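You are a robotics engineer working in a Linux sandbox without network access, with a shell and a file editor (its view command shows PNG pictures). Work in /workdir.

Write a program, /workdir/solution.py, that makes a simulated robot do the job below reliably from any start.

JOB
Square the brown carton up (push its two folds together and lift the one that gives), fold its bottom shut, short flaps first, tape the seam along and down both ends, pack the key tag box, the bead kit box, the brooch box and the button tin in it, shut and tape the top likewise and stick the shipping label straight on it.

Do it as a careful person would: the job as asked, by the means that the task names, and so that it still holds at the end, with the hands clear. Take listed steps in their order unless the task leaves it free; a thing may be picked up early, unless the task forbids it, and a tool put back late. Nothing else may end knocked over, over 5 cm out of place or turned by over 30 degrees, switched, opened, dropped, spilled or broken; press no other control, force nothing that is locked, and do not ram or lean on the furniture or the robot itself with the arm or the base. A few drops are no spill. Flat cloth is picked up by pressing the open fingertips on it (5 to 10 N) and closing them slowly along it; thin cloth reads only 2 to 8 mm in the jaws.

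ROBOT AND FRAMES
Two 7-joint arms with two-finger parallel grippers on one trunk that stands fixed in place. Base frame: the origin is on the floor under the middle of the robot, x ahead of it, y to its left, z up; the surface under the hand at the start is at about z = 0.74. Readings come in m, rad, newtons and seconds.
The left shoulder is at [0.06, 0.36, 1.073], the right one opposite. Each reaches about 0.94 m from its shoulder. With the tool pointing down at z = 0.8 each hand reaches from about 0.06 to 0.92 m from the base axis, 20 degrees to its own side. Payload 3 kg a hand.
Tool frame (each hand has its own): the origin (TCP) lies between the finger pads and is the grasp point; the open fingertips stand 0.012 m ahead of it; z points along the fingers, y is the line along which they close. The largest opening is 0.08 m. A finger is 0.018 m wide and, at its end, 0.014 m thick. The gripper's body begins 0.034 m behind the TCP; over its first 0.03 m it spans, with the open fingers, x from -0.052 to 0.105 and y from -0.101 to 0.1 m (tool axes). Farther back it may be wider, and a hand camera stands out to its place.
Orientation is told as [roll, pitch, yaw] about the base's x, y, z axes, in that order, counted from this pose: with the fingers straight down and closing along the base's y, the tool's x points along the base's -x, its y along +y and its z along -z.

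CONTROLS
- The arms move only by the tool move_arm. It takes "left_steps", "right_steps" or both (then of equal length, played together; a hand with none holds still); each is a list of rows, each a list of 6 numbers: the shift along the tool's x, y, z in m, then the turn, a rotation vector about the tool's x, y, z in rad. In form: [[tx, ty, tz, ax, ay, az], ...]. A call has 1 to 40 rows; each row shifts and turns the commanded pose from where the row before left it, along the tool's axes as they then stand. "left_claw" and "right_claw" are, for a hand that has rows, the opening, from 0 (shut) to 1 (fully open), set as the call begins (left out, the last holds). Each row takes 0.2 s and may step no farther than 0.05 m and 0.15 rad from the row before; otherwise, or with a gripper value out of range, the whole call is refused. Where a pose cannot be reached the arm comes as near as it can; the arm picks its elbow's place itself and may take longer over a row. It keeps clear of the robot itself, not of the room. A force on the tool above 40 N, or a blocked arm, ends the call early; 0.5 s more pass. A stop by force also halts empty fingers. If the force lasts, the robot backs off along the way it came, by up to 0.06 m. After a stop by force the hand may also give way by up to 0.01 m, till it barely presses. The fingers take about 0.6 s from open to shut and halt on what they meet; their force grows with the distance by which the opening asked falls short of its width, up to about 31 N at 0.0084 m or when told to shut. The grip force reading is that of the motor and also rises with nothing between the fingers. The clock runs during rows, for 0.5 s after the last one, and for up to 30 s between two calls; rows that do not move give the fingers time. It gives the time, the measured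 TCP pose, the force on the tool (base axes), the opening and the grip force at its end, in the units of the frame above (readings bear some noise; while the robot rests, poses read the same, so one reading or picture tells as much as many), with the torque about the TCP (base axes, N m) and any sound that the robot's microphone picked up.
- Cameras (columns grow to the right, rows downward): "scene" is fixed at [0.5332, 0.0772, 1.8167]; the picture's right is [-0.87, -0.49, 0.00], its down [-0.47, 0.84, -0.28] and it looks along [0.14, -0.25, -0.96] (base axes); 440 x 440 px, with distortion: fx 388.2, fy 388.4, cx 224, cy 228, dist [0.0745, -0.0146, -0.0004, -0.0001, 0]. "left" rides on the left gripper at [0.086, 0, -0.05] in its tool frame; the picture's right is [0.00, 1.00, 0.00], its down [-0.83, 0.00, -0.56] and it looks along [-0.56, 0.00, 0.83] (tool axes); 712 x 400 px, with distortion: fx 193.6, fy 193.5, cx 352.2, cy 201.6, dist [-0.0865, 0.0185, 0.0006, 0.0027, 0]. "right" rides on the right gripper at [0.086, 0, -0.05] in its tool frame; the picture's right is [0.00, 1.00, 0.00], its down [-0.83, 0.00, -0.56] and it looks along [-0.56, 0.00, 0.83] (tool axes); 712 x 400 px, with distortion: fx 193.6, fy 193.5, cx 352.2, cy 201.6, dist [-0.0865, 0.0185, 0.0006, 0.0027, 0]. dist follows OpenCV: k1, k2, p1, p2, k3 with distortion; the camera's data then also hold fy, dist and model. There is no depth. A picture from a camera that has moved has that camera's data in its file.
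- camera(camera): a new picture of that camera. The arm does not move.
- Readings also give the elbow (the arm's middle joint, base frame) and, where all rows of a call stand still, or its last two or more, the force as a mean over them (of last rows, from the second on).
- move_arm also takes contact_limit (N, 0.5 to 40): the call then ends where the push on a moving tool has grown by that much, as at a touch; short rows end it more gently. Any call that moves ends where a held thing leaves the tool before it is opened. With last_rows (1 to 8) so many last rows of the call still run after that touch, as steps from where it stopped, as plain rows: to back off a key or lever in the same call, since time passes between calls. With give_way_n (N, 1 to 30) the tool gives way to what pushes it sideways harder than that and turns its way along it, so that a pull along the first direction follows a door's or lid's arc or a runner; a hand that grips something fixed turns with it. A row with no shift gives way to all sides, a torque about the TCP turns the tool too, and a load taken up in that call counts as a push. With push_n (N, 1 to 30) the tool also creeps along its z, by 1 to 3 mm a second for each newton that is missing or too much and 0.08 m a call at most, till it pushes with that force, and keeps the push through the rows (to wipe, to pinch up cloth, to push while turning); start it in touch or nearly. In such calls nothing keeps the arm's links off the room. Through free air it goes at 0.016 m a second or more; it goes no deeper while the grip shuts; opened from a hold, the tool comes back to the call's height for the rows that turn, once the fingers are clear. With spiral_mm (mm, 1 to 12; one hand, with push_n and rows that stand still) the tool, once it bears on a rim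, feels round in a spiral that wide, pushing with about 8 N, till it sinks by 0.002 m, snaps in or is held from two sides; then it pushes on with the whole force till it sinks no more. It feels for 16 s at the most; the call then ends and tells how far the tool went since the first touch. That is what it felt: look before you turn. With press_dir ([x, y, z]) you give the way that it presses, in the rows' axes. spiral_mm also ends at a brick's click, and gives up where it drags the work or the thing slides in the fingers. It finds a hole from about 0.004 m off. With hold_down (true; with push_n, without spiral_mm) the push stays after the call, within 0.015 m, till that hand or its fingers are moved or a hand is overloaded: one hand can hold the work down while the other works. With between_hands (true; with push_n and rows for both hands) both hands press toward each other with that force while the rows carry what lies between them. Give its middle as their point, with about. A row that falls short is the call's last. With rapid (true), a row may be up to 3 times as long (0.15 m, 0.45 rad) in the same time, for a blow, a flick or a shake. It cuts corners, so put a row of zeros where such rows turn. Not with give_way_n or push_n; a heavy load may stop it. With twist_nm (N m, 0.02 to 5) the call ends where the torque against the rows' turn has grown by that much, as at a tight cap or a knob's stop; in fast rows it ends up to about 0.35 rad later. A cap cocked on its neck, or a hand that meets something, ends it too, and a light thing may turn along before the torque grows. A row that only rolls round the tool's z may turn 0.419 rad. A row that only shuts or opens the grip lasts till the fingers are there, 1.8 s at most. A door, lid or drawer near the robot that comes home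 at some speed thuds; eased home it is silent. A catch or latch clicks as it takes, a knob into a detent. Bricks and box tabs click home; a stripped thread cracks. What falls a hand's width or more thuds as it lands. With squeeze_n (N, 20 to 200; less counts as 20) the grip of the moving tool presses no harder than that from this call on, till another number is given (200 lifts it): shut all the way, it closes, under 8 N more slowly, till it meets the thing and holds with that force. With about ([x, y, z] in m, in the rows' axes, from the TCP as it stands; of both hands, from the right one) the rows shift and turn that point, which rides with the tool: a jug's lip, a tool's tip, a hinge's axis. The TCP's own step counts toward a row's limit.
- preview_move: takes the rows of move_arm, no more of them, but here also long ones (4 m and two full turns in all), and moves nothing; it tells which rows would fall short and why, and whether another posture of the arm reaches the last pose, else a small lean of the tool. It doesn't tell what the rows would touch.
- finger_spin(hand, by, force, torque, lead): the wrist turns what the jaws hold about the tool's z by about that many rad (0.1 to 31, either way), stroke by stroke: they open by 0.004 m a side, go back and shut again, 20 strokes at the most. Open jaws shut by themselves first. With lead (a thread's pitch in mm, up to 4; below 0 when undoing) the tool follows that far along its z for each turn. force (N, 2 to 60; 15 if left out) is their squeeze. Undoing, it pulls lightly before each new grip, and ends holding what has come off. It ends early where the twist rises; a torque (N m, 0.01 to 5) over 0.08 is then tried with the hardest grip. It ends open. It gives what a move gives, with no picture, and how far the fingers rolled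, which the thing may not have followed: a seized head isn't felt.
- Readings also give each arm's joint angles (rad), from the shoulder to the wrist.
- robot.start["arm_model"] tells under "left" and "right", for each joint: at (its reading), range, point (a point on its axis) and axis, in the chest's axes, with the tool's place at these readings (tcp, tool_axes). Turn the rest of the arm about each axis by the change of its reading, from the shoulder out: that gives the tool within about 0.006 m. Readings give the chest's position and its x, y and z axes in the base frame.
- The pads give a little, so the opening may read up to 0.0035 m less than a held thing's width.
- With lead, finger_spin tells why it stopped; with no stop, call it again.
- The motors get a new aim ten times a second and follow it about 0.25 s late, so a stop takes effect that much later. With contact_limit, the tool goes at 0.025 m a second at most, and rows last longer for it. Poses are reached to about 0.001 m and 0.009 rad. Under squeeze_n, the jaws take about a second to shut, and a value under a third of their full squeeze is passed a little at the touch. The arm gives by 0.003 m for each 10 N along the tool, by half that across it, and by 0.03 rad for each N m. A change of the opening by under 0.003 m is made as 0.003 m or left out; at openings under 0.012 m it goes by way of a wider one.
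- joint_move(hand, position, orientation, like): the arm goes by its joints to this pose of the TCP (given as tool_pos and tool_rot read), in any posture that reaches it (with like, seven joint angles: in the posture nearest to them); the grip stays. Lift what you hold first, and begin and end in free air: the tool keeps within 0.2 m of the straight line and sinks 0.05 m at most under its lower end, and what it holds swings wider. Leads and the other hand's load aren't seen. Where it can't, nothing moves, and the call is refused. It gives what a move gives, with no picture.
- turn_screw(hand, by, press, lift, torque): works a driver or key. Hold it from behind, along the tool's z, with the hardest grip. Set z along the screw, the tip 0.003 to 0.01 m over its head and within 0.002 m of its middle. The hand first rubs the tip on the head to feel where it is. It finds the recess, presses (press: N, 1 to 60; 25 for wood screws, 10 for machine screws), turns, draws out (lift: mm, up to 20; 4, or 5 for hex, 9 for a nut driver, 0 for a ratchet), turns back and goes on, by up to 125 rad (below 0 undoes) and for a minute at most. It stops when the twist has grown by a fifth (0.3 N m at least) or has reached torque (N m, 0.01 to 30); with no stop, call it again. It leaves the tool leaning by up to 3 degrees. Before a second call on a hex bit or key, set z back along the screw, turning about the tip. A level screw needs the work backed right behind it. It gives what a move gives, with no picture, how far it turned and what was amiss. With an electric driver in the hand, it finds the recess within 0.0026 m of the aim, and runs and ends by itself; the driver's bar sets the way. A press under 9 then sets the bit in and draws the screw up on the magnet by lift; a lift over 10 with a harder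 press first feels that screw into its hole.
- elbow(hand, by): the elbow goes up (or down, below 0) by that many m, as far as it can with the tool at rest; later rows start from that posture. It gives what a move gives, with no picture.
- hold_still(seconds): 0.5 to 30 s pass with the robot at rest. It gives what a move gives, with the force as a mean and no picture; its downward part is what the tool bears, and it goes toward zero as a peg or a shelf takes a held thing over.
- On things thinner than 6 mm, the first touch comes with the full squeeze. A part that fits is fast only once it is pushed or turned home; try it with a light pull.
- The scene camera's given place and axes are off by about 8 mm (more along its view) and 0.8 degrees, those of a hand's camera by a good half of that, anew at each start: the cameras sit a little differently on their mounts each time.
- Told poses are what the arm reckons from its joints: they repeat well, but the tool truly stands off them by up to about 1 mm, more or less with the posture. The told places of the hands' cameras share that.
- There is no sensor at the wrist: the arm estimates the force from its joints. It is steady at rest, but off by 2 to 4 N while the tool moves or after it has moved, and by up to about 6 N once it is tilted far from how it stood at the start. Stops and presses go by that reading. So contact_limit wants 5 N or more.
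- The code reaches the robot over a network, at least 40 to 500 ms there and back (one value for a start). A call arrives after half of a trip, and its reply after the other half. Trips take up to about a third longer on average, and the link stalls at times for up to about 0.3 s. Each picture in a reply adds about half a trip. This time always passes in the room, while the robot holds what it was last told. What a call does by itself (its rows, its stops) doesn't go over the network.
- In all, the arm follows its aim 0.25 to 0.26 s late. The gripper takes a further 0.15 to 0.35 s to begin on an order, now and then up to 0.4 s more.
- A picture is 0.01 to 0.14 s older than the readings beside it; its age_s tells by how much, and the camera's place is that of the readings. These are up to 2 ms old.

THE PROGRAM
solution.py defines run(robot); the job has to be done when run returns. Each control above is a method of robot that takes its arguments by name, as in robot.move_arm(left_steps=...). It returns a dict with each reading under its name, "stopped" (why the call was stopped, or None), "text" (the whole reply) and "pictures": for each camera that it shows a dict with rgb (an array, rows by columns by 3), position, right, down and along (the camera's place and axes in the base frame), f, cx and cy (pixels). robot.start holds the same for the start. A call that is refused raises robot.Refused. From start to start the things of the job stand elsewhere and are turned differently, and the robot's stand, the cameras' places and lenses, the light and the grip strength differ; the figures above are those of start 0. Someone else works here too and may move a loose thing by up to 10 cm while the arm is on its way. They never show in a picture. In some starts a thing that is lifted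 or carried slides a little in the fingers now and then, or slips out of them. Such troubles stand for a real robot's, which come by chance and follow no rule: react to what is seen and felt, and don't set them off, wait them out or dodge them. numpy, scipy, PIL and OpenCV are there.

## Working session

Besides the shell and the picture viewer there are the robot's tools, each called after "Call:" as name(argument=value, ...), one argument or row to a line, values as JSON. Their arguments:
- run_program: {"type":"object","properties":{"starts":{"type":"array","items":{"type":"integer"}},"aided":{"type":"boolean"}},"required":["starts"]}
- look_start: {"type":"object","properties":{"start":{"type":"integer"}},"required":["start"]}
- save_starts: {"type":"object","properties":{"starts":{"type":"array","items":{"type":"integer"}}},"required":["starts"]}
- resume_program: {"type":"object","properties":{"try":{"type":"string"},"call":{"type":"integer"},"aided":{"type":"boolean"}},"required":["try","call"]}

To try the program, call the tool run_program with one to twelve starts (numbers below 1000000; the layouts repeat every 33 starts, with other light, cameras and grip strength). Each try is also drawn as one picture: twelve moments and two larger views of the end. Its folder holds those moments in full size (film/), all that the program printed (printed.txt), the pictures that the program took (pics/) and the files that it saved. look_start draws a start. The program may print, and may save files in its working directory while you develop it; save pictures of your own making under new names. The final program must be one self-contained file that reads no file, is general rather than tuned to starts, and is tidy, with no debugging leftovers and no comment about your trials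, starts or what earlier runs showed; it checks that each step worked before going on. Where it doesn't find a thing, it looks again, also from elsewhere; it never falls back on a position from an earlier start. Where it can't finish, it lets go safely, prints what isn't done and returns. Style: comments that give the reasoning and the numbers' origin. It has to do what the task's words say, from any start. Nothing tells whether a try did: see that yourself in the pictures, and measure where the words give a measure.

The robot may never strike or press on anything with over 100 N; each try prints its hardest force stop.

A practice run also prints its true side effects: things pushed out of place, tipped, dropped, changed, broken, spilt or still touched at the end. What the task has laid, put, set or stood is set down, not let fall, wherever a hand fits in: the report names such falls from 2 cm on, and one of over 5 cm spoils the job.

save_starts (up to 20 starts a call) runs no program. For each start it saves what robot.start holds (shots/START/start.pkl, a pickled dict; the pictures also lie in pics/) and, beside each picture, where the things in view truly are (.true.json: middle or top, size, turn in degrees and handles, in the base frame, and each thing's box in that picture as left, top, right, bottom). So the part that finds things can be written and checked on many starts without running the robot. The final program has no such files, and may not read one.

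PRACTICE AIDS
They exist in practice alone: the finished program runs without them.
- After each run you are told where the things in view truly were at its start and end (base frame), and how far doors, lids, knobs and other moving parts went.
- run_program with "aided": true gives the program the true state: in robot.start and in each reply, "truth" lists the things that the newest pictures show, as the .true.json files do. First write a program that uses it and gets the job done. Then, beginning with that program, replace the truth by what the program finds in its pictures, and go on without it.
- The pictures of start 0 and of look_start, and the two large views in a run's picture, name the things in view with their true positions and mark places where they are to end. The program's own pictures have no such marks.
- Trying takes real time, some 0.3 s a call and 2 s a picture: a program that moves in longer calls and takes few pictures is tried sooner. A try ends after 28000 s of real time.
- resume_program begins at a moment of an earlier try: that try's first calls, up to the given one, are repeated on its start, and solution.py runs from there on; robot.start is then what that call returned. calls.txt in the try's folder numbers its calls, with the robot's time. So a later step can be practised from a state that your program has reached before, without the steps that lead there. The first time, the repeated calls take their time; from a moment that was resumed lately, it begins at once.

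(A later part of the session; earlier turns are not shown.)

```bash
cd /workdir; sed -n 421,829p src/e_job.py
```

```text
    def stand_up(self):
        if self.box[2, 2] < 0.5:
            goal = level(*self.site, ON_FLAPS, WORK_YAW)
            self.roll(self.box, goal, 0.02)
            self.box = goal
            self.measure_box()

    def turn_over(self):
        if not self.bottom:
            self.spin(WORK_YAW - heading(self.box[:3, 0]))
            goal = rolled(level(*self.site, TABLE + SIDE, WORK_YAW), 90)
            self.roll(rolled(self.box, 180), raised(goal, 0.002), -0.02)
            self.box, self.bottom, self.flaps = goal, 90, np.zeros(4)
            self.measure_box()
        if self.box[2, 2] < 0.5:
            goal = level(*self.site, ON_BOTTOM, WORK_YAW)
            self.roll(self.box, raised(goal, 0.003), 0.035)
            self.box = goal
            self.measure_box()

    def fold(self):
        self.retire('left')
        for number, flap in enumerate(FLAPS):
            # The short flaps must lie under the long ones, and those must be alike, or pressing them shifts the box.
            short = FLAPS[flap][0]
            for tries in count():
                if self.flaps[number] >= (72 if short else 36):
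                    break
                if tries == 3:
                    raise Trouble('the %s flap does not stay down' % flap)
                self.arms.prepare('right', [flap_pose(self.box, flap, angle) for angle in (0, 45, 90, 0)])
                # A flap that hasn't been bent yet stands more truly upright than it can be measured.
                self.stroke(flap, self.flaps[number] * (abs(self.flaps[number]) > 9))
                if short:
                    self.crease(flap)
                self.measure_box(['right'])

    def stroke(self, flap, first):
        """Presses on a flap's edge and takes it round till it lies level. It springs half of the way back."""
        path, move = [flap_pose(self.box, flap, angle) for angle in sweep(first, 90, 6)], self.arms.move
        move({'right': raised(path[0], 0.02)}, opening={'right': 0 if FLAPS[flap][0] else 0.05})
        move({'right': path[0]}, step=0.005)
        self.expect([flap], 45)
        # A flap that has been bent the other way needs time to take the new bend.
        move({'right': path[1:]}, step=0.012, dwell=20 * bool(first))
        back = [flap_pose(self.box, flap, angle) for angle in (78, 66, 54, 42, 30)]
        move({'right': back + [raised(back[-1], 0.025)]}, step=0.02)

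    def crease(self, flap):
        """Bends a short flap far into the box and pinches its crease, so that it stays down under the long ones."""
        def on_face(angles):
            # The inner finger presses, first with its outer edge and then with its inner one; the other passes the wall.
            return [flap_pose(self.box, flap, angle, *((0.042, 0.036) if angle <= 90 else (0.028, 0.022)))
                    for angle in angles]
        move, first = self.arms.move, on_face([30])[0]
        move({'right': [raised(first, 0.05), first]}, opening={'right': 0.044}, step=0.02)
        move({'right': on_face([*sweep(36, 90, 9), 100, 110, 120])}, step=0.012)
        if self.arms.force('right')[2] > 20:
            raise Trouble('a finger has come down on the rim')
        self.flaps[list(FLAPS).index(flap)] = 88
        with suppress(Slipped):     # the flap passes between the fingers, which feels like a thing that is lost
            move({'right': raised(flap_pose(self.box, flap, 90, 0.0033), -0.0165)}, opening={'right': 0.012})
        self.robot.hold_still(seconds=5)
        move({'right': on_face([120])}, opening={'right': 0.044}, dwell=1)
        move({'right': on_face([100, 80, 60])}, step=0.02)

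    def spin(self, by):
        """Slides the box round between both hands. They take it by its ends or its sides, as their range allows."""
        for _ in range(6):
            if abs(by) < 4:
                return
            yaw = heading(self.box[:3, 0])
            first = wrap(yaw - np.mean(SPIN_RANGE) + 5 * np.sign(by), 90) + np.mean(SPIN_RANGE) - 5 * np.sign(by)
            reach = SIDE if round((first - yaw) / 90) % 2 else END
            part = np.clip(first + by, *SPIN_RANGE) - first
            way = [level(*(self.box[:2, 3] + share * (self.site - self.box[:2, 3])), self.box[2, 3], first + share * part)
                   for share in sweep(0, 1, 6 / abs(part))]

            def both(frames, beyond, height=0.):
                return {hand: [raised(spin_pose(hand, frame, reach + beyond), height) for frame in frames] for hand in HANDS}
            self.arms.prepare_all({hand: both(way[:1], 0.04, 0.1)[hand] + both(way, 0)[hand] for hand in HANDS}, self.site)
            self.arms.move(both(way[:1], 0.01, 0.07), opening={hand: 0.06 for hand in HANDS})
            self.arms.move(both(way[:1], 0.01), step=0.012)
            self.arms.move(both(way[:1], -0.005), step=0.005)
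            self.arms.move(both(way, -0.005), step=0.02, spin=6)
            self.arms.move(both(way[-1:], 0.01), step=0.01)
            self.arms.move(both(way[-1:], 0.015, 0.07), step=0.015)
            # The box's x stays toward the right hand, so a half turn swaps the flaps' names.
            self.box = level(*way[-1][:3, 3], wrap(yaw + part + 90, 180) - 90)
            if abs(wrap(yaw + part + 90)) > 90:
                self.flaps = self.flaps[[1, 0, 3, 2]]
            by -= part + wrap(heading(self.measure_box()[:3, 0]) - yaw - part, 180)
        raise Trouble('the carton does not turn')

    # ------------------------------------------------------------ tape

    def tape(self):
        """The wrist can't take the gun round both corners, so each half is taped from its own end, overlapping."""
        if self.gun_state != 'at home':
            self.fetch_gun()
            self.measure_box()
        for tries in count():
            bare = [hand for hand in HANDS if not taped(self.views.values(), self.box, OUTWARD[hand])]
            if not bare:
                return
            if tries == 3:
                raise Trouble('the tape does not hold')
            self.spin(TAPE_YAW - heading(self.box[:3, 0]) - 180 * ('right' not in bare))
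            self.arms.prepare('right', [raised(self.gun, 0.17) @ GUN_GRIP, self.gun @ GUN_GRIP])
            self.arms.prepare('left', [hold_pose(self.box, 0.08), hold_pose(self.box, 0)])
            self.arms.move({'left': hold_pose(self.box, 0.07)}, opening={'left': 0.08})
            self.arms.move({'left': hold_pose(self.box, -0.007)}, step=0.008)
            self.take_gun()
            self.run_tape()
            self.put_gun()
            self.arms.move({'left': hold_pose(self.box, 0.07)}, step=0.015)
            self.retire('left')
            self.measure_box(['right'])

    def ways_to_tape(self, gun):
        """The gun is lifted, swung round over free table and tipped on its edge on the way to the box."""
        work = tape_way(self.box)
        ways = [[raised(gun, 0.27), level(0.7, -0.45, 1.08, heading(gun[:3, 0]) + by),
                 raised(work[0], max(0, 1.05 - (work[0] @ GUN_GRIP)[2, 3]))] for by in (-70, -35, 0, 30, 60)]
        return [[T @ GUN_GRIP for T in way + work + way[::-1]] for way in ways]

    def take_gun(self):
        """Takes the gun up and brings it over the box's end, by the easiest of the ways."""
        chosen = []

        def plan(gun):
            tool = gun @ GUN_GRIP
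            paths = [[raised(tool, 0.17), tool] + way + [tool] for way in self.ways_to_tape(gun)]
            chosen[:] = paths[self.arms.easiest('right', paths)]
            return {'right': chosen}
        gun = self.approach('tape gun', lambda views: find_gun(views, self.table), self.gun, plan)
        if distance(gun, self.gun) > 0.025:
            self.gun = gun      # someone has given it another place
        self.grip_gun(gun @ GUN_GRIP, 'in use')
        self.arms.move({'right': chosen[2:5]}, step=0.03, spin=6)

    def grip_gun(self, tool, state):
        self.arms.move({'right': backed(tool, 0.06)}, opening={'right': 0.08})
        self.arms.move({'right': tool}, step=0.012)
        self.gun_state = state
        self.arms.grip({'right': 0}, squeeze_n=200)
        if not self.arms.holds('right'):
            raise Trouble('the tape gun is not in the hand')
        self.arms.move({'right': raised(tool, 0.03)}, step=0.01)

    def run_tape(self):
        way, along, arms = [gun @ GUN_GRIP for gun in tape_way(self.box)], self.box[:3, 0], self.arms
        arms.sounds = ''
        # The tape's end takes from about 6 N on, and then the tape is heard coming off the roll.
        for force in (8, 11, 14):
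            arms.move({'right': way[:2]}, step=0.02)
            self.feel('right', -along, force, 0.0007, 0.03)
            arms.move({'right': raised(arms.aim['right'], 0.047)}, step=0.005)
            if 'rip' in arms.sounds:
                break
            arms.move({'right': shifted(arms.aim['right'], 0.03 * along)}, step=0.01)
        else:
            raise Trouble('the tape does not take')
        arms.move({'right': way[2:5]}, step=0.012, spin=5)
        self.feel('right', -UP, 8, 0.0004, 0.02)
        self.expect(FLAPS, 90)
        arms.move({'right': shifted(arms.aim['right'], -along * (END + 0.003))}, step=0.008)
        arms.move({'right': [raised(arms.aim['right'], 0.02), way[-1]]}, step=0.015)

    def put_gun(self):
        """Goes back by a way that the arm can follow from its present posture, or else changes that."""
        arms, tool = self.arms, self.gun @ GUN_GRIP
        ways = [way[-3:] for way in self.ways_to_tape(self.gun)]
        if distance(arms.aim['right'], tool) < 0.3:
            ways = [[raised(tool, max(0.1, arms.aim['right'][2, 3] - tool[2, 3]))]]
        with suppress(Hindered):
            arms.move({'right': max(ways, key=lambda way: arms.ease_now('right', way + [tool]))}, step=0.03, spin=6)
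        if angle_between(arms.aim['right'], tool) > 1 or arms.ease_now('right', [tool]) < 0:
            arms.prepare('right', [raised(tool, 0.17), tool])
        arms.move({'right': [raised(tool, 0.1), raised(tool, 0.015)]}, step=0.02)
        self.set_down([raised(tool, -0.002)], 'right')
        self.gun_state = 'at home'
        arms.move({'right': raised(tool, 0.15)}, opening={'right': 0.05}, step=0.02)

    def fetch_gun(self):
        """Brings the gun back from wherever and however it has fallen, till it is seen lying in its place."""
        arms, near = self.arms, at(self.box, (0.3, 0, 0))[:2]
        # Here it swings round clear of everything, and at this heading the arm can tip it up farthest.
        spare = level(self.front + 0.2, -0.48, TABLE + GUN_MIDDLE, -90)
        self.retire('left')
        for _ in range(8):
            gun = self.locate_gun([near, self.gun[:2, 3], self.site])
            if distance(gun, self.gun) < 0.015 and angle_between(gun, self.gun) < 10:
                self.gun_state = 'at home'
                return
            path = self.way_home(gun, spare)
            if path is None:
                self.rake(gun, unit((spare - gun)[:3, 3] * (1, 1, 0)))
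                near = self.arms.aim['right'][:2, 3]
                continue
            arms.prepare('right', path)
            arms.move({'right': path[0]})
            self.grip_gun(path[1], 'astray')
            arms.move({'right': path[2:-2] + [raised(path[-2], 0.02)]}, step=0.025, spin=6)
            self.set_down([raised(path[-2], -0.015)], 'right')
            near = (path[-2] @ inv(path[1]) @ gun)[:2, 3]
            arms.move({'right': path[-1]}, opening={'right': 0.08}, step=0.01)
        raise Trouble('the tape gun does not come back to its place')

    def locate_gun(self, places):
        """Looks round one place after the other. What is seen far off the pictures' middle is looked at again."""
        for _ in range(6):
            place, *places = places
            views = [self.look({'right': view_pose(vec(*place, TABLE + 0.04), azimuth, 0.46)})[0] for azimuth in (-20, 35, 90)]
            gun = find_fallen_gun(views, self.table)
            if gun is not None and np.linalg.norm(gun[:2, 3] - place) < 0.13:
                return gun
            places = places + [place] if gun is None else [gun[:2, 3]] + places
        raise Trouble('the tape gun is not to be seen')

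    def way_home(self, gun, spare):
        """The hand's path with the fallen gun, if there is one. It is carried low unless something is in the way."""
        things = self.leaflet + [(raised(self.box, -FLAP), (END, SIDE, TOP + FLAP)), (pose(), (2, 2, TABLE))]

        def room(tools):
            return clearance(np.vstack([at(T, hand_points(0.08)) for T in tools]), things)

        def drawback(choice):
            # Best are a flat laying down, a grip near the roll's middle and an upright hand.
            grip, laid = choice
            return laid[2, 3] - 0.1 * laid[2, 2] + 0.3 * np.linalg.norm(grip[:3, 3] - ROLL) + 0.03 * (gun @ grip)[2, 2]
        choices = [(grip, laid) for grip, laid in product(gun_grips(), laying_poses(self.gun, spare))
                   if (laid @ grip)[2, 2] < 0
                   and room([backed(T @ grip, back) for T in (gun, laid) for back in (0, 0.06)]) > 0.003]
        for grip, laid in sorted(choices, key=drawback):
            for height in (max(gun[2, 3], laid[2, 3]) + 0.04, 1.02):
                way = [pose((*place[:2, 3], height), T[:3, :3])
                       for place, T in ((gun, gun), (spare, gun), (spare, laid), (laid, laid))]
                path = [backed(gun @ grip, 0.08)] + [T @ grip for T in [gun, *way, laid]] + [backed(laid @ grip, 0.06)]
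                free = min(room(densify(path[2:-2])), clearance(np.vstack([gun_points(T) for T in densify(way)]), things))
                if free > -0.005 and self.arms.ease('right', path) > 0.1:
                    return path
        return None

    def rake(self, gun, way):
        """Draws the gun nearer by pressing on its roll. A leaning hand reaches 0.13 m farther than an upright one."""
        top = vec(*at(gun, ROLL)[:2], gun_shape(gun)[1][:, 2].max())
        touch = placed(top, leaning(40, unit((top - SHOULDER['right'])[:2])), TIP)
        path = [shifted(touch, 0.06 * (UP + way)), raised(touch, 0.02), raised(touch, 0.005)]
        self.arms.prepare('right', path + [shifted(touch, 0.1 * way)])
        self.arms.move({'right': path}, opening={'right': 0}, step=0.015)
        self.feel('right', -UP, 10, 0.0004, 0.025)
        nearer = shifted(self.arms.aim['right'], 0.1 * way)
        self.arms.move({'right': [nearer, raised(nearer, 0.05)]}, step=0.008)

    # ------------------------------------------------------------ packing

    def bend_near_flap(self, there, back, opening):
        """The left hand takes the near flap along one path and lets it go along the other, while the right
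        hand holds the box by pressing on the right flap's edge."""
        move, brace = self.arms.move, [brace_pose(self.box, height) for height in (0.03, 0.004)]
        self.retire('left')
        self.arms.prepare('right', brace, hand_boxes([Arms.overhead('left', there[0])] + there[::4] + back[::4]))
        move({'right': brace}, opening={'right': 0.07}, step=0.02)
        self.feel('right', -UP, 20, 0.0004, 0.022)
        self.arms.prepare('left', there + back)
        move({'left': there[0]}, opening={'left': opening}, step=0.03)
        move({'left': there[1:]}, step=0.007, dwell=25)
        move({'left': back}, step=0.015)
        self.retire('left')
        move({'right': brace_pose(self.box, 0.04)}, step=0.015)
        self.measure_box()

    def pack(self):
        if self.goods and self.flaps[3] > -55:
            # Bent to 125 degrees outward, the near flap rests about 70 degrees open.
            out = [opening_pose(self.box, angle) for angle in sweep(self.flaps[3], -125, 7)]
            back = [opening_pose(self.box, angle) for angle in sweep(-125, -75, 7)]
            self.expect(['near'], -72)
            self.bend_near_flap([raised(out[0], 0.025)] + out, back + [raised(back[-1], 0.05)], 0.04)
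            if self.flaps[3] > -55:
                raise Trouble('the near flap does not stay open')
        if self.goods:
            self.look_into_box()
        for name, *how in PACKING:
            if name in self.goods:
                self.put_in(name, *how)
                self.look_into_box()
                if name in self.goods:
                    raise Trouble('the %s is not in the box' % name)
        if self.flaps[3] < -35:
            angles = sweep(self.flaps[3] - 30, 10, 10)
            under = raising_pose(self.box, angles[0], 0.11)
            self.expect(['near'], -17)
            self.bend_near_flap([raised(under, 0.12), under] + [raising_pose(self.box, angle) for angle in angles],
                                [raising_pose(self.box, angle) for angle in sweep(10, -40, 10)]
                                + [raising_pose(self.box, -40, 0.13)], 0)
            if self.flaps[3] < -35:
                raise Trouble('the near flap does not stay up')

    def look_into_box(self):
        """Strikes off the next of the goods if its colour has come into the box. Each shows 600 square mm or more."""
        self.retire('right')
        views = self.look({'left': view_pose(self.box[:3, 3], -55, 0.3, 0)}) + [self.picture('right')]
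        if self.see_box(views) is None:
            raise Trouble('the carton is not in its place')
        name, before = next(iter(self.goods)), self.inside
        self.inside = {name: in_box(views[0], self.box, name) for name in self.goods}
        if before and self.inside[name] > before[name] + 250:
            del self.goods[name]

    def put_in(self, name, offset, lean, y, height):
        def way_in(grasp):
            # It rises over the flaps, and toward the robot where the hand would have to stretch. It goes down
            # 0.015 m short of the far wall, whose flap stands upright, and on till it touches.
            short, tool = min(y, 0.012), self.goods[name] @ grasp
            places = [packing_pose(self.box, *place) for place in
                      ((short, 0.24), (short, height + 0.004), (y, height), (y, 0.016))]
            spins = [level(0, 0, 0, spin) @ grasp for spin in range(0, 360, 30 if name == 'button tin' else 180)]
            return [shifted(tool, (-0.05 * (tool[0, 3] > 0.7), 0, 0.22))] + [
                min((place @ spin for spin in spins), key=lambda T: T[:3, 0] @ self.box[:3, 1]) for place in places]
        choices, move = [(offset, 0.012, lean, 0)], self.arms.move
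        if self.best_grasp(name, choices, way_in)[0] < 0:
            self.put_aside(name)
        risen, over, *way = way_in(self.pick(name, choices, way_in))
        move({'left': [risen, over]}, step=0.03)
        while True:
            try:
                move({'left': raised(way[0], 0.03)}, step=0.015)
                self.set_down(way)
                break
            except Slipped:     # it has fallen straight down, and is taken up from there to be laid in its place
                move({'left': raised(way[0], 0.03)}, opening={'left': 0.08}, step=0.015, dwell=2)
                move({'left': raised(way[0], -0.012)}, step=0.0025, contact_limit=6)
                self.take_hold(name)
        free = raised(self.arms.aim['left'], 0.015)
        move({'left': [free, raised(way[0], free[2, 3] - way[0][2, 3]), raised(over, -0.04)]}, step=0.015)

    # ------------------------------------------------------------ the label

    def clear_feeder(self):
        """Turns the box for the label, and slides it out of the way of the hand that takes that off the feeder."""
        needed = np.vstack([at(T, hand_points(0.05)) for slant in SLANTS for T in peel_path(self.label, slant)[:4]])

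        def drawback(site):
            box = level(*site, ON_BOTTOM, LABEL_YAW)
            moved = np.vstack([block(T, 0, (END, SIDE, TOP)) for T in densify([self.box, box])]
                              + [at(spin_pose(hand, box, END + 0.01), hand_points(0.06)) for hand in HANDS])
            lack = (self.front + 0.095 - site[0], 0.015 - clearance(needed, [(box, (END, SIDE, TOP))]),
                    0.012 - clearance(moved, self.fixtures()))
            return 10 * np.maximum(lack, 0).sum() + np.linalg.norm(site - (0.59, -0.15))
        self.site = min((vec(x, y) for x in sweep(0.5, 0.66, 0.02) for y in sweep(-0.28, 0.06, 0.02)), key=drawback)
        self.spin(LABEL_YAW - heading(self.box[:3, 0]))

    def stick_label(self):
        if self.label is not None:
            self.clear_feeder()
            self.lay_label()
        self.retire('left')
        self.measure_box(['right'])
        goal = self.box @ LABEL_GOAL
        label = find_stuck_label(list(self.views.values()), goal)
        self.retire('right')
        if label is None or distance(label, goal) > 0.02 or angle_between(label, goal) > 6:
            raise Trouble('the label does not lie straight on the box')

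    def lay_label(self):
        goal, avoid, chosen = self.box @ LABEL_GOAL, [(self.box, (END, SIDE, TOP))], []

        def plan(label):
            paths = [peel_path(label, slant) + lay_path(goal, slant) for slant in SLANTS]
            best = self.arms.easiest('left', paths, avoid, enough=0.3)
            chosen.append(SLANTS[best])
            return {'left': paths[best]}
        self.retire('right')
        self.label = self.approach('label', lambda views: find_label(views, self.table), self.label, plan, avoid)
        move, peel, lay = self.arms.move, peel_path(self.label, chosen[-1]), lay_path(goal, chosen[-1])
        move({'left': peel[:2]}, opening={'left': 0.05}, step=0.02)
        move({'left': peel[2:4]}, step=0.006)
        with suppress(Trouble):     # the jolt of the fingers' meeting may count as a blow
            self.arms.grip({'left': 0}, squeeze_n=200)
        move({'left': peel[4:]}, opening={'left': 0}, step=0.006)
        if on_feeder(self.picture('left'), self.label):
            raise Trouble('the label has stayed on the feeder')
        self.label = None
        move({'left': lay[:2]}, step=0.02)
        move({'left': lay[2:-2]}, step=0.005)
        # The right hand holds the label down while the left one draws its fingers off, and then presses it all on.
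        self.arms.prepare('right', [rub_pose(goal, 0.16, 0.06), rub_pose(goal, 0.04, 0)], hand_boxes(lay[-3:]))
        move({'right': rub_pose(goal, 0.16, 0.06)}, opening={'right': 0.04})
        move({'right': [rub_pose(goal, 0.04, 0.03), rub_pose(goal, 0.04, 0.005)]}, step=0.012)
        height = 0.005 - self.feel('right', -UP, 7, 0.0004, 0.02)
        self.arms.grip({'left': 0.012})
        move({'left': lay[-2]}, step=0.004)
        move({'left': lay[-1]}, step=0.015)
        self.retire('left')
        presses = [rub_pose(goal, x, z) for x in sweep(0.02, -0.048, 0.018) for z in (0.012, height, height, 0.012)]
        move({'right': [rub_pose(goal, 0.04, 0.012)] + presses}, step=0.006)


def run(robot):
    job = Job(robot)
    steps = job.steps()
    for number, (name, step) in enumerate(steps):
        if not job.attempt(name, step):
            print('Not done: %s.' % ', '.join(name for name, _ in steps[number:]))
            return
    print('The carton is packed, taped and labelled.')
```

```bash
cd /workdir; cat dev/hooks.py dev/drive.py; cat dev/drops.py dev/dA.py; awk '/^STEP 9/{f=1} f' runs/118_start11/log.txt | cut -c1-220 | tail -n +1 | head -150
```

```text
import pickle, json, time
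LOG=open('log.txt','a')
def fmt(x):
    if isinstance(x,np.ndarray): return '['+' '.join(('%.4f'%v).rstrip('0').rstrip('.') for v in x.ravel())+']'
    if isinstance(x,float): return '%.4g'%x
    return str(x)
def log(*a):
    print(*[fmt(x) for x in a],file=LOG); LOG.flush()
class Proxy:
    """logs each call"""
    def __init__(s,robot,base=0):
        s.r=robot; s.start=robot.start; s.Refused=robot.Refused; s.n=base; s.k=0; s.truth={}; s.fresh=[]; s.note(robot.start); s.quiet=False
    def note(s,r):
        if r.get('truth') is not None:
            s.fresh=[t['name'].replace('brown carton ','') for t in r['truth']]
            for n,t in zip(s.fresh,r['truth']): s.truth[n]=t
    def __getattr__(s,name):
        def f(**kw):
            try: r=getattr(s.r,name)(**kw)
            except s.Refused as e:
                log('  REFUSED',name,str(e)[:200]); s.n+=1; raise
            s.n+=1
            if name=='camera': s.k+=1; s.note(r); return r
            if name=='preview_move': return r
            hs=[h for h in HANDS if h+'_steps' in kw or kw.get('hand')==h]
            out='#%d t%.0f %s'%(s.n,r['time_s'],'' if name=='move_arm' else name)
            for h in hs:
                out+=' %s %s F%s w%.4f'%(h[0].upper(),fmt(np.round(r[h+'_tool_pos'],3)),fmt(np.round(r[h+'_contact_force'],1)),r[h+'_width'])
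                if name=='joint_move': out+=' q'+fmt(np.round(r[h+'_joint angles'],2))
            extra=[l for l in r['text'].split('\n') if l and not l.startswith(('time_s','left','right','chest','stops so far'))]
            log(out,('>> '+' | '.join(extra)[:200]) if extra else '')
            return r
        return f
    def tell(s,c='scene',tag=''):
        s.camera(camera=c); T=s.truth; out=[]
        for n in s.fresh:
            if 'now' in T[n]: out.append('%s=%.0f'%(''.join(w[0] for w in n.split()),T[n]['now']))
        out.sort()
        for n in ('brown carton','red tape gun'):
            if n in s.fresh: out.append('%s %s yaw %s tilt %s'%(n.split()[-1],T[n]['centre'],T[n]['yaw'],T[n]['tilt']))
        log('  TRUTH#%d'%s.n,tag,' '.join(out))
import base64, zlib, traceback, sys
P=None; RECORD=[]; SUP=[0]; USE_TRUTH=False
def _wrapfit():
    global fit
    f=fit
    def g(*a,**k):
        r=f(*a,**k); SUP[0]=r[1]; return r
    fit=g
_wrapfit()
_picture=Job.picture
def picture(self,hand):
    v=_picture(self,hand); v.n=P.n; v.k=P.k-1; v.truth={n:P.truth[n] for n in P.fresh}; return v
Job.picture=picture
def seen_truth(views):
    T={}
    for v in views: T.update(getattr(v,'truth',{}))
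    return T
def record(name,views,args,res):
    RECORD.append(dict(name=name,ordinals=[getattr(v,'k',0) for v in views],pics=[(getattr(v,'n',0),v.hand) for v in views],mounts={h:m.copy() for h,m in views[0].mounts.items()},tables={v.hand:v.table for v in views},args=args,res=res,truth=seen_truth(views)))
    pickle.dump(RECORD,open('record.pkl','wb'))
def errtext(F,c,yaw,per):
    if F is None: return 'NONE s%.2f'%SUP[0]
    return 'e %.1f %.1f %.1f s%.2f'%(*(1000*(F[:2,3]-np.array(c[:2]))),wrap(heading(F[:3,0])-yaw,per),SUP[0])
def rigid(fname,truthof):
    f=globals()[fname]
    def g(views,table,*a,**k):
        F=f(views,table,*a,**k); t=truthof(seen_truth(views),*a); record(fname,views,(a,k),F)
        log('  SEE#%d'%P.n,fname[5:],*a,'at',None if F is None else np.round(np.r_[F[:2,3],heading(F[:3,0])],3),errtext(F,*t) if t else 's%.2f'%SUP[0])
        return F
    globals()[fname]=g
def t_flat(T):
    if 'brown carton' in T: t=T['brown carton']; return at(level(*t['centre'],t['yaw']),(0.075,0,0)),t['yaw'],360
def t_named(n,add=0,per=360):
    return lambda T:(T[n]['centre'],T[n]['yaw']+add,per) if n in T else None
rigid('find_flat',t_flat); rigid('find_gun',t_named('red tape gun')); rigid('find_label',t_named('shipping label',90))
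rigid('find_good',lambda T,n:t_named(n,90*('brooch' in n),180 if 'tin' not in n else 1e-3)(T))
_ffg=find_fallen_gun
def find_fallen_gun(views,table):
    F=_ffg(views,table); record('find_fallen_gun',views,(table,),F); t=seen_truth(views).get('red tape gun')
    log('  SEE#%d'%P.n,'fallen','NONE' if F is None else '%s ypr %s'%(fmt(np.round(F[:3,3],3)),fmt(np.round(Rotation.from_matrix(F[:3,:3]).as_euler('ZYX',degrees=True)))),'s%.2f'%SUP[0],'true',t and (t['centre'],t['yaw'],t['tilt']))
    return F
_way_home=Job.way_home
def way_home(self,gun,turning):
    p=_way_home(self,gun,turning)
    if p is None: log('  PLAN none')
    else:
        g=inv(gun)@p[1]; L=inv(self.gun)@p[-2]@inv(g); log('  PLAN grip',np.round(g[:3,3],3),'z',np.round(g[:3,2],2),'laid ypr',np.round(Rotation.from_matrix(L[:3,:3]).as_euler('ZYX',degrees=True)))
    return p
Job.way_home=way_home
def t_box(T,guess):
    c={n:np.array(T[n]['centre']) for n in ('brown carton','back wall','left wall','right wall') if n in T}
    if 'brown carton' in c and 'back wall' in c: m=(c['brown carton']+c['back wall'])/2
    elif 'left wall' in c and 'right wall' in c: m=(c['left wall']+c['right wall'])/2
    else: return None
    u=np.array(T['back wall']['pivot'])-c['back wall'] if 'back wall' in T else turn(UP,T['brown carton']['yaw'])[:,0] if 'brown carton' in T else c['right wall']-c['left wall']
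    g=heading(guess[:3,0]); B=level(*m,g+wrap(heading(u)-g,180)); fl={}
    for n,t in T.items():
        if n.endswith('flap'):
            p=at(inv(B),t['pivot'])
            if p[2]>0.03: fl[max(FLAPS,key=lambda f:np.dot(FLAPS[f],p[:2]/(END,SIDE)))]=t['now']
    walls=[T[n]['now'] for n in ('left wall','back wall','right wall') if n in T]
    return B,[fl.get(f,np.nan) for f in FLAPS],walls
_find_carton=find_carton
def find_carton(views,frame_of,guess,upper,lower):
    res=_find_carton(views,frame_of,guess,upper,lower); t=t_box(seen_truth(views),guess); lying=frame_of(guess,0)[2,2]<0.5
    record('find_carton',views,(lying,guess,np.array(upper),lower),res); upper=upper[0]
    out='NONE s%.2f'%SUP[0] if res is None else 'at %s skew %.0f flaps %s'%(fmt(np.round(np.r_[res[0][:2,3],heading(res[0][:3,0])],3)),res[1],fmt(np.round(res[2])))
    if t:
        B,fl,walls=t; out+=' '+errtext(None if res is None else res[0],B[:3,3],heading(B[:3,0]),180)+' true z%.3f %s walls %s'%(B[2,3],fmt(np.round(fl)),fmt(np.round(walls)))
        if USE_TRUTH:
            good=level(*B[:2,3],guess[2,3],heading(B[:3,0]))
            if res is None or distance(res[0],good)>0.004 or angle_between(res[0],good)>3: out+=' USED TRUTH'; res=(good,0,np.array(upper,float))
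            if not lying: res=(res[0],res[1],np.where(np.isfinite(fl),fl,upper))
    elif res is not None: out+=' s%.2f'%SUP[0]
    log('  SEE#%d'%P.n,'tube' if lying else 'box',out)
    return res
def logged(fname,text):
    f=globals()[fname]
    def g(view,*a):
        r=f(view,*a); V=[view] if isinstance(view,View) else list(view); record(fname,V,a,r); log('  CHECK#%d'%P.n,fname,text(view,r,*a)); return r
    globals()[fname]=g
def _t(views,r,box,end):
    points = at(box, [[(end * x, y, TOP) for x in sweep(0, 0.1, 0.01)] for y in (-0.008, 0.008, -0.05, 0.05)])
    reds = [view.read(view.tint[..., 0], view.pixels(points)) for view in views]
    return '%d %s share %.2f'%(end,r,np.any([red[:2] > red[2:] + 0.07 for red in reds], 0).mean())
logged('taped',_t)
logged('in_box',lambda view,r,box,name:'%s %d'%(name[:4],r))
logged('on_feeder',lambda view,r,label:'%s %.2f'%(r,np.nanmedian(view.read(view.light,view.pixels(at(label,[[(x,y,0) for x in sweep(-0.02,0.05,0.005)] for y in sweep(-0.03,0.03,0.005)]))))))
logged('find_stuck_label',lambda V,r,goal:'NONE s%.2f'%SUP[0] if r is None else 'off %s %.1f s%.2f'%(fmt(np.round((inv(goal)@r)[:2,3],3)),heading((inv(goal)@r)[:3,0]),SUP[0]))
_run_tape=Job.run_tape
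def gun_in_hand(self,tag):
    P.camera(camera='right')
    if 'red tape gun' in P.fresh:
        t=P.truth['red tape gun']; G=self.arms.measured('right')@inv(GUN_GRIP)
        log('  INHAND#%d'%P.n,tag,np.round(1000*at(inv(G),t['centre']),1),'tilt',t['tilt'],'told %.1f'%np.degrees(np.arccos(G[2,2])))
def run_tape(self):
    gun_in_hand(self,'before'); _run_tape(self); gun_in_hand(self,'after')
Job.run_tape=run_tape
def save_state(job,k):
    d={n:v for n,v in job.__dict__.items() if n not in ('robot','arms','views')}
    pickle.dump(dict(job=d,tables=[v.table for v in job.views.values()],aim=job.arms.aim,now={k:v for k,v in job.arms.now.items() if k not in('pictures','truth')},n=P.n,step=k),open('state_%02d.pkl'%k,'wb'))
def restore(robot):
    global P
    S=pickle.loads(zlib.decompress(base64.b64decode(STATE))) if STATE else None
    P=Proxy(robot,S['n'] if S else 0)
    if S:
        job=Job.__new__(Job); job.__dict__.update(dict(leaflet=[],former=[],inside={},gun_state='at home')); job.__dict__.update(S['job']); job.robot=P; P.start=S['now']; job.arms=Arms(P); job.arms.aim=S['aim']; job.arms.fixtures=job.fixtures() if S['step'] else []; job.__dict__.setdefault('needed',work_points()+(*job.site,0))
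        job.views={h:type('V',(),dict(table=t)) for h,t in zip(HANDS,S['tables'])}
        for h in HANDS: job.picture(h)
    else: job=Job(P)
    return job,S
def run(robot):
    job,S=restore(robot)
    for k,(name,step) in enumerate(job.steps()):
        if S and k<S['step'] or k>LAST: continue
        save_state(job,k); log('STEP',k,name,'call',P.n,'t%.0f'%job.arms.now['time_s'],'site',job.site)
        def watched():
            try: step()
            except Exception as e:
                log('FAILED',name,repr(e)[:120],' < '.join('%s:%d'%(f.name,f.lineno) for f in traceback.extract_tb(e.__traceback__)[::-1][:5])); P.tell('scene'); FAILS.extend([k]*(not isinstance(e,Slipped)))
                if FAILS.count(k)>=GIVE_UP or not isinstance(e,Trouble): raise SystemError(repr(e)[:100])
                raise
        try:
            if not job.attempt(name,watched): log('GAVE UP'); return
        except SystemError as e:
            log('GAVE UP'); print('GAVE UP',name,e); return
        if k==0: log('  mounts',*[np.round(m*(1e3,1e3,1e3,57.3,57.3,57.3),2) for m in job.mounts.values()],'front %.3f'%job.front,*[np.round(np.r_[at(F,(-.15,0,-.2))[:2],h[1]],3) for F,h in job.leaflet])
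    save_state(job,min(k,LAST)+1); log('DONE t%.0f'%job.arms.now['time_s'])
FAILS=[]; GIVE_UP=3
def print(*a,**k):
    import builtins
    builtins.print(*([x[:110] if isinstance(x,str) else x for x in a] if 'file' not in k else a),**k)
def recover(job):
    for _ in range(5):
        try:
            job.let_go(); job.fetch_gun(); log('RECOVERED'); return True
        except Trouble as e:
            log('FAILED fetch',repr(e)[:120],' < '.join('%s:%d'%(f.name,f.lineno) for f in traceback.extract_tb(e.__traceback__)[::-1][:5]))
    log('GAVE UP'); return False
def run(robot):
    job,S=restore(robot); arms=job.arms
    if CALL: P.n=CALL+2
    arms.now=P.hold_still(seconds=0.5); arms.aim={h:arms.measured(h) for h in HANDS}
    if BOX:
        job.box=level(*BOX[:2],ON_FLAPS,BOX[2]); job.flaps=np.full(4,90.); job.gun_state='astray'
        if not recover(job): return
    for stage,share in DROPS:
        log('DROP',stage,share,'call',P.n)
        try:
            job.measure_box(); job.spin(TAPE_YAW-heading(job.box[:3,0]))
            arms.prepare('right', [raised(job.gun, 0.17) @ GUN_GRIP, job.gun @ GUN_GRIP])
            arms.prepare('left', [hold_pose(job.box, 0.08), hold_pose(job.box, 0)])
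            arms.move({'left': hold_pose(job.box, 0.07)}, opening={'left': 0.08})
            arms.move({'left': hold_pose(job.box, -0.007)}, step=0.008)
            job.take_gun()
            way=[g@GUN_GRIP for g in tape_way(job.box)]
            if stage<0:
                mid=job.ways_to_tape(job.gun)[2][1]; arms.move({'right':blend(arms.aim['right'],mid,share)},step=0.03,spin=6)
            else:
                way=[raised(T,0.006)for T in way]; way=[arms.aim['right']]+way
                arms.move({'right':way[1:stage+1]+[blend(way[stage],way[stage+1],share)]},step=0.02,spin=5)
            arms.grip({'right':0.08})
        except Trouble as e: log('FAILED drop',repr(e)[:100])
        if not recover(job): return
    log('DONE')
CALL=373; BOX=(0.547,-0.093,-52); DROPS=[(-1,0.4),(5,0.5),(1,0.9),(-1,0.2)]
STEP 9 taping the top call 618 t1427 site [0.5 -0.11]
  CHECK#618 taped -1 False share 0.05
  CHECK#618 taped 1 False share 0.00
#619 t1429  R [0.415 -0.269 1.107] F[-0.7 0.1 0.7] w0.0794 
#620 t1431 joint_move R [0.506 -0.28 1.1] F[-1.5 -0.5 0.7] w0.0794 q[-1.6 0.95 2.08 2.34 -0.93 1.4 -0.6] 
#621 t1432  L [0.315 0.32 1.16] F[-0.6 0.9 0.4] w0.0799 
#622 t1437 joint_move L [0.534 0.048 1.1] F[-0.2 2.9 1.8] w0.0799 q[2.21 -1.15 -1.34 2.07 -0.88 1.17 -0.51] 
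#623 t1440  L [0.531 0.017 0.893] F[-0.2 0.2 1.8] w0.0590 R [0.507 -0.25 0.906] F[0.8 -0.6 0.3] w0.0595 
#624 t1442  L [0.531 0.017 0.823] F[-2.3 0.6 -0.1] w0.0590 R [0.508 -0.25 0.836] F[-0.4 -0.6 2] w0.0595 
#625 t1443  L [0.532 0.01 0.822] F[-1.1 18.8 -1] w0.0590 R [0.511 -0.24 0.838] F[-2.2 -15.7 4.3] w0.0595 
#626 t1445  L [0.423 -0.01 0.823] F[-10.3 16.3 -0.3] w0.0590 R [0.573 -0.21 0.838] F[10.2 -13.7 6.6] w0.0595 
#627 t1447  L [0.417 -0.001 0.823] F[-1.2 0.4 -1.2] w0.0590 R [0.578 -0.217 0.837] F[-1.1 0.8 -0.1] w0.0595 
#628 t1448  L [0.415 0.004 0.894] F[-2.2 1.2 -2.9] w0.0590 R [0.581 -0.221 0.907] F[-0.4 -0.4 0.3] w0.0595 
#629 t1452  R [0.496 -0.293 1.107] F[0 -0.7 1.6] w0.0595 
#630 t1454  L [0.394 0.04 1.107] F[0.3 0.6 -2.3] w0.0590 
#631 t1455  L [0.394 0.04 1.107] F[0.1 0.9 -2.1] w0.0799 R [0.497 -0.293 1.107] F[-1.2 -1.3 1.1] w0.0794 
  SEE#633 box at [0.499 -0.109 -53.822] skew -2 flaps [84 89 45 38] e -0.8 -2.3 -1.0 s0.68 true z0.792 [86 87 45 36] walls [90 90 90]
#634 t1457  R [0.497 -0.293 1.107] F[-1.1 -1.3 1.1] w0.0794 
#635 t1464 joint_move R [0.612 -0.394 1.1] F[-0.7 -0.8 1.1] w0.0794 q[1.27 -0.68 -1.24 2.32 -0.97 0.75 -2.57] 
#636 t1470  L [0.444 -0.035 1.101] F[-3.2 2.9 -1.5] w0.0799 
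#637 t1472  L [0.444 -0.035 0.931] F[-1.2 1.8 -1] w0.0799 
#638 t1475  L [0.443 -0.036 0.86] F[-2 2.1 13.2] w0.0797 
#639 t1477  R [0.611 -0.394 1.1] F[-0.6 -1.1 -0.6] w0.0794 
#640 t1480 joint_move R [0.611 -0.395 1.1] F[-0.7 0.3 -1.4] w0.0794 q[-0.46 -0.22 0.39 2.39 0.26 0.47 -3.41] 
#641 t1482  R [0.611 -0.394 0.939] F[-1.1 0.1 0.7] w0.0794 
  SEE#642 gun at [0.652 -0.379 5.688] e -1.8 0.3 1.7 s0.78
#643 t1484  R [0.586 -0.401 0.822] F[-1.3 -0.1 1.4] w0.0794 
#644 t1486  R [0.614 -0.399 0.77] F[0.1 0.7 1.2] w0.0794 
#645 t1488  R [0.614 -0.399 0.77] F[-2.2 0.1 4.2] w0.0221 
#646 t1489  R [0.613 -0.399 0.799] F[0.1 -0.2 -3.3] w0.0221 
#647 t1498  R [0.69 -0.388 1.054] F[-1 -1.9 -4.3] w0.0221 
#648 t1500  R [0.696 -0.379 1.051] F[-1.5 -0.6 -5.9] w0.0221 
  INHAND#649 before [1.9 1.8 -1.8] tilt 90 told 90.1
#650 t1503  R [0.68 -0.356 0.868] F[-0.2 -0.4 -3.7] w0.0221 
#651 t1504  R [0.679 -0.356 0.868] F[-0.3 -0.6 -4] w0.0221 
#652 t1505  R [0.678 -0.353 0.868] F[-0.1 -1 -3.7] w0.0221 
#653 t1507  R [0.675 -0.35 0.868] F[-0.8 -1.3 -3.4] w0.0221 
#654 t1508  R [0.672 -0.347 0.868] F[1 -3.5 -3.2] w0.0221 
#655 t1509  R [0.671 -0.347 0.868] F[4.4 -6.4 -3.7] w0.0221 >> heard: rip
#656 t1512  R [0.671 -0.346 0.914] F[4.3 -5.2 -5.5] w0.0221 >> heard: snap, rip, rip
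#657 t1516  R [0.597 -0.242 1.039] F[0.7 -1.1 -5.1] w0.0221 
#658 t1518  R [0.597 -0.242 1.039] F[0.2 -0.8 -4.8] w0.0221 
#659 t1519  R [0.596 -0.242 1.036] F[0 0.4 -4.5] w0.0221 
#660 t1520  R [0.596 -0.242 1.033] F[0.3 0 -4.2] w0.0221 
#661 t1522  R [0.596 -0.242 1.031] F[0.8 0.7 2.3] w0.0221 >> heard: rip
#662 t1526  R [0.527 -0.15 1.031] F[0.9 -1.1 2.2] w0.0221 >> heard: rip, rip
#663 t1528  R [0.572 -0.209 1.127] F[-0.3 1.2 -5.2] w0.0221 >> heard: snap
  INHAND#664 after [2.3 0.9 -1.5] tilt 90 told 89.9
#665 t1531  R [0.648 -0.316 1.079] F[0.2 0.1 -5.5] w0.0221 
#666 t1532  R [0.647 -0.316 1.09] F[-0.7 -0.1 -6.1] w0.0221 
FAILED taping the top Hindered('the right hand fell short') arrive:309 < move:290 < prepare:359 < put_gun:1617 < tape:1553
  TRUTH#667  btf=90 bw=90 ftf=90 lbf=90 ltf=90 lw=90 rtf=90 rw=90 carton [0.438, -0.153, 0.792] yaw 126.0 tilt 90 gun [0.639, -0.302, 1.047] yaw 126.0 tilt 90
#668 t1534  R [0.645 -0.316 1.1] F[-1.4 -0.9 -5.3] w0.0221 
#669 t1535  L [0.443 -0.035 0.859] F[-2.9 2.6 11.8] w0.0797 
#670 t1537  L [0.432 -0.018 0.936] F[-1.4 1.6 -2.8] w0.0799 
#671 t1546  R [0.649 -0.316 1] F[-1.6 -1.2 -4] w0.0221 
#672 t1550  R [0.65 -0.316 0.968] F[0.5 -0.4 -3.3] w0.0218 >> heard: rip | stopped in row 15 (right hand): the force on the tool changed by as much as was asked; the commanded pose now lies on the row's line, as far alon
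#673 t1551  R [0.649 -0.315 0.968] F[0.9 -0.3 -4] w0.0362 
#674 t1553  R [0.649 -0.315 0.967] F[0.8 0.1 -3.4] w0.0506 
#675 t1555  R [0.632 -0.338 1.038] F[0.5 -0.1 -3.6] w0.0504 
#676 t1562  L [0.393 0.04 1.107] F[-1.4 0.5 -2.1] w0.0799 
#677 t1563  R [0.63 -0.338 1.09] F[-1.5 -0.9 -1] w0.0504 >> heard: snap
#678 t1565  R [0.63 -0.337 1.099] F[-1.6 -1.4 -0.6] w0.0504 
#679 t1571 joint_move R [0.493 -0.292 1.107] F[1.2 0.4 -1.1] w0.0504 q[-1.84 0.9 2.07 2.38 -0.48 1.17 -0.98] 
#680 t1572  L [0.394 0.04 1.107] F[-0.4 1.9 -0.9] w0.0799 
#681 t1574  L [0.394 0.04 1.107] F[-0.4 2 -0.9] w0.0799 R [0.493 -0.292 1.107] F[1.1 0.3 -1.1] w0.0799 
  SEE#683 box at [0.498 -0.106 -53.878] skew -1 flaps [86 89 92 90] e -0.7 -1.9 -1.5 s0.65 true z0.792 [90 90 90 90] walls [90 90 90]
#684 t1576  L [0.394 0.04 1.107] F[-0.4 1.9 -1] w0.0799 
#685 t1581 joint_move L [0.315 0.32 1.16] F[-2.5 1.4 1.5] w0.0799 q[-0.49 -1.21 0.26 2.74 0.58 1.52 -1.35] 
#686 t1582  L [0.315 0.32 1.16] F[-2.5 1.5 1.5] w0.0799 
#687 t1583  R [0.493 -0.292 1.107] F[-0.2 0 -0.9] w0.0799 
#688 t1587 joint_move R [0.477 -0.276 1.104] F[-1 0.3 1] w0.0799 q[-1.72 1 2.22 2.52 -1.08 1.34 1.34] 
#689 t1588  R [0.477 -0.276 1.104] F[-0.9 0.4 1] w0.0799 
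#691 t1590  R [0.477 -0.276 1.104] F[-1 0.4 0.9] w0.0799 
#692 t1593 joint_move R [0.503 -0.468 1.105] F[-0.7 1.2 -0.1] w0.0799 q[-2.12 1.11 2.04 2.42 -0.85 1.16 -0.24] 
#693 t1594  R [0.503 -0.468 1.105] F[-0.6 1.3 -0.1] w0.0799 
#695 t1597  R [0.65 -0.548 1.105] F[-0.6 0.6 0.3] w0.0799 
#696 t1598  R [0.674 -0.557 1.105] F[-0.3 0.4 0.5] w0.0799 
  SEE#697 fallen [0.768 -0.355 0.77] ypr [120 -1 4] s0.73 true ([0.77, -0.352, 0.769], 118.0, 0)
  PLAN grip [-0.045 -0.016 0] z [0 -0 -1] laid ypr [-0 0 0]
#698 t1602  R [0.651 -0.547 1.105] F[0.4 -1.3 0] w0.0799 
#699 t1607 joint_move R [0.687 -0.379 1.1] F[0.7 0 1.4] w0.0799 q[0.29 0.28 -0.35 1.62 0.07 1.32 -2.18] 
#700 t1610  R [0.812 -0.383 0.848] F[-0.2 0.8 1] w0.0799 
#701 t1611  R [0.809 -0.384 0.828] F[0.1 1.3 0.6] w0.0799 
#702 t1613  R [0.805 -0.386 0.767] F[1.4 1 1.3] w0.0799 
#703 t1615  R [0.806 -0.385 0.768] F[1.9 1.1 2.8] w0.0221 
#704 t1616  R [0.806 -0.386 0.797] F[0.2 1.8 -2.3] w0.0221 
#705 t1625  R [0.607 -0.394 0.806] F[-0.9 0.1 -0.2] w0.0000 >> stopped in row 38 (right hand): the held thing left the tool; the commanded pose is now the measured one
FAILED taping the top Slipped('what was held has left the hand') arrive:305 < move:290 < fetch_gun:1642 < tape:1538 < watched:2005
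  TRUTH#706  btf=90 bw=90 ftf=90 ltf=90 lw=90 rtf=90 rw=90 carton [0.437, -0.15, 0.792] yaw 126.0 tilt 90 gun [0.624, -0.428, 0.769] yaw 1.0 tilt 0
#707 t1627  R [0.607 -0.394 0.806] F[-0.9 0 -0.1] w0.0139 
#708 t1629  R [0.607 -0.394 0.895] F[0.3 0.9 -0.9] w0.0139 
#709 t1634  R [0.492 -0.288 1.106] F[-0.8 -0.5 -0.1] w0.0139 
#710 t1635  L [0.315 0.32 1.16] F[-0.9 0.6 -0.6] w0.0799 
#711 t1640 joint_move L [0.392 0.044 1.107] F[-0.2 2 -1.5] w0.0799 q[-1.18 1 2.11 2.48 -0.98 1.1 0.49] 
#712 t1641  L [0.392 0.044 1.106] F[-0.1 2.2 -1.5] w0.0799 R [0.492 -0.289 1.106] F[-0.1 -0.1 0.3] w0.0799 
  SEE#714 box at [0.498 -0.106 -53.858] skew -2 flaps [86 89 94 91] e -0.9 -2.2 -1.5 s0.66 true z0.792 [90 90 90 90] walls [90 90 90]
#715 t1643  L [0.392 0.044 1.106] F[-0.2 2.1 -1.5] w0.0799 
#716 t1648 joint_move L [0.315 0.32 1.16] F[-1.3 0.9 -1.9] w0.0799 q[-0.49 -1.21 0.26 2.74 0.58 1.52 -1.35] 
#717 t1650  L [0.315 0.32 1.16] F[-1.2 0.9 -2] w0.0799 
#718 t1654  R [0.478 -0.276 1.104] F[0.2 0.2 -0.1] w0.0799 
#719 t1655  R [0.478 -0.276 1.104] F[0.2 0.3 -0.1] w0.0799 
#721 t1656  R [0.478 -0.276 1.104] F[0.2 0.3 0] w0.0799 
#722 t1659 joint_move R [0.503 -0.469 1.104] F[0.7 0.7 0.1] w0.0799 q[1.05 -1.15 -1.11 2.42 -0.88 1.19 -0.21] 
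#723 t1660  R [0.503 -0.469 1.104] F[0.5 0.6 0.3] w0.0799 
#725 t1663  R [0.65 -0.548 1.104] F[-0.5 0 -0.6] w0.0799 
#726 t1664  R [0.674 -0.559 1.104] F[-1.1 0.3 1.3] w0.0799 
  SEE#727 fallen [0.625 -0.429 0.767] ypr [2 0 -1] s0.63 true ([0.624, -0.428, 0.769], 1.0, 0)
  PLAN grip [-0.045 -0.016 0] z [0 -0 -1] laid ypr [0 0 0]
#728 t1668  R [0.65 -0.547 1.104] F[-0.6 0.5 1.2] w0.0799 
#729 t1675 joint_move R [0.581 -0.445 1.099] F[-0.2 1.3 0.3] w0.0799 q[-1.67 0.75 1.81 2.03 -0.76 1.4 -2.78] 
#730 t1677  R [0.581 -0.445 0.847] F[0.2 1.6 0.8] w0.0799 
#731 t1678  R [0.581 -0.446 0.828] F[-0.9 1.3 2.1] w0.0799 
#732 t1680  R [0.58 -0.447 0.768] F[-1.7 1.1 0.9] w0.0799 
#733 t1681  R [0.58 -0.447 0.768] F[-0.7 2.2 1.5] w0.0221 
#734 t1683  R [0.581 -0.447 0.797] F[0.4 0.8 -5] w0.0221 
#735 t1686  R [0.607 -0.394 0.79] F[0.5 1.6 -0.2] w0.0218 
#736 t1687  R [0.607 -0.394 0.79] F[-1.4 0.9 -2.4] w0.0218 >> stopped in row 2 (right hand): the force on the tool changed by as much as was asked; the commanded pose now lies on the row's line, as far along as the tool 
#737 t1689  R [0.607 -0.394 0.791] F[-0.7 1.1 -0.9] w0.0358 
#738 t1690  R [0.606 -0.395 0.828] F[-0.8 -0.7 0.1] w0.0799 
#739 t1693  R [0.607 -0.395 1.099] F[-0.8 -0.1 -0.7] w0.0799 
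#740 t1699 joint_move R [0.454 -0.305 1.104] F[-0.3 -0.3 1.1] w0.0799 q[-1.75 1.18 2.25 2.59 -1.14 1.47 1.34] 
#741 t1700  R [0.454 -0.305 1.104] F[-0.3 -0.4 1.1] w0.0799 
#743 t1702  R [0.454 -0.305 1.104] F[-0.3 -0.4 1.1] w0.0799 
#744 t1705 joint_move R [0.479 -0.498 1.105] F[-1 2 1.3] w0.0799 q[-2.26 1.08 2.07 2.45 -0.78 1.15 -0.35] 
#745 t1706  R [0.48 -0.498 1.105] F[-1.1 2 1.3] w0.0799 
#747 t1709  R [0.635 -0.579 1.104] F[-1 0 -0.6] w0.0799 
#748 t1710  R [0.651 -0.587 1.105] F[-1.3 0.6 0.5] w0.0799 
  SEE#749 fallen [0.649 -0.376 0.769] ypr [2 -0 -3] s0.66 true ([0.649, -0.376, 0.769], 1.0, 0)
#750 t1714  L [0.315 0.32 1.16] F[-0.4 1.5 -2.5] w0.0799 
#751 t1718 joint_move L [0.392 0.044 1.107] F[-0.1 2.6 -1.4] w0.0799 q[1.91 -0.93 -1.01 2.48 -0.92 1.04 0.45] 
#752 t1721  R [0.491 -0.289 1.106] F[-3.1 0.2 -0.1] w0.0799 
#753 t1722  L [0.392 0.044 1.107] F[-1.4 0.9 -2.6] w0.0799 R [0.491 -0.289 1.106] F[-2.7 0.4 -0.5] w0.0799 
  SEE#755 box at [0.498 -0.106 -53.773] skew -2 flaps [85 89 94 91] e -0.9 -1.9 -1.4 s0.66 true z0.792 [90 90 90 90] walls [90 90 90]
  CHECK#755 taped -1 False share 0.27
  CHECK#755 taped 1 True share 1.00
#756 t1726  R [0.592 -0.238 1.1] F[-2.2 1.9 0.2] w0.0799 
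#757 t1727  L [0.399 0.029 1.1] F[-1.3 3.5 0.9] w0.0799 
#758 t1729  L [0.417 0.004 0.893] F[-0.6 0.3 -0.6] w0.0588 R [0.574 -0.213 0.906] F[-0.2 0.9 -0.4] w0.0600 
#759 t1732  L [0.417 0.004 0.823] F[0.8 1.5 0.4] w0.0588 R [0.575 -0.213 0.836] F[-1.3 0.6 1] w0.0600 
#760 t1733  L [0.423 -0.005 0.822] F[-11.4 15.1 -0.7] w0.0588 R [0.569 -0.207 0.837] F[6.8 -11.6 1.7] w0.0600 
#761 t1736  L [0.572 -0.004 0.824] F[6.3 12.3 -0.5] w0.0588 R [0.431 -0.209 0.837] F[-5.2 -8.7 5.8] w0.0600 
#762 t1737  L [0.576 0.004 0.823] F[-0.5 -1.4 -0.3] w0.0588 R [0.425 -0.218 0.836] F[0 2.5 2.6] w0.0600 
#763 t1739  L [0.58 0.007 0.893] F[-1 0.9 -2] w0.0588 R [0.422 -0.223 0.906] F[-1.6 0.6 1.2] w0.0600 
#764 t1742  R [0.395 -0.259 1.108] F[0.7 -0.4 1.1] w0.0600 
#765 t1744  L [0.579 0.007 1.101] F[-1.1 0 -1.2] w0.0588 
#766 t1751 joint_move L [0.395 0.04 1.107] F[-1.2 -0.7 -2] w0.0588 q[-1.17 0.99 2.1 2.47 -0.98 1.09 0.49] 
#767 t1753  L [0.395 0.04 1.107] F[-1.5 -0.8 -2.1] w0.0799 R [0.395 -0.26 1.107] F[1.1 0 1.4] w0.0799 
  SEE#769 box at [0.502 -0.111 -124.776] skew -1 flaps [86 89 92 92] e -0.7 -0.8 -0.9 s0.79 true z0.792 [90 90 90 90] walls [90 90 90]
#770 t1755  L [0.394 -0.036 1.1] F[-0.5 1.6 -1.4] w0.0799 
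```

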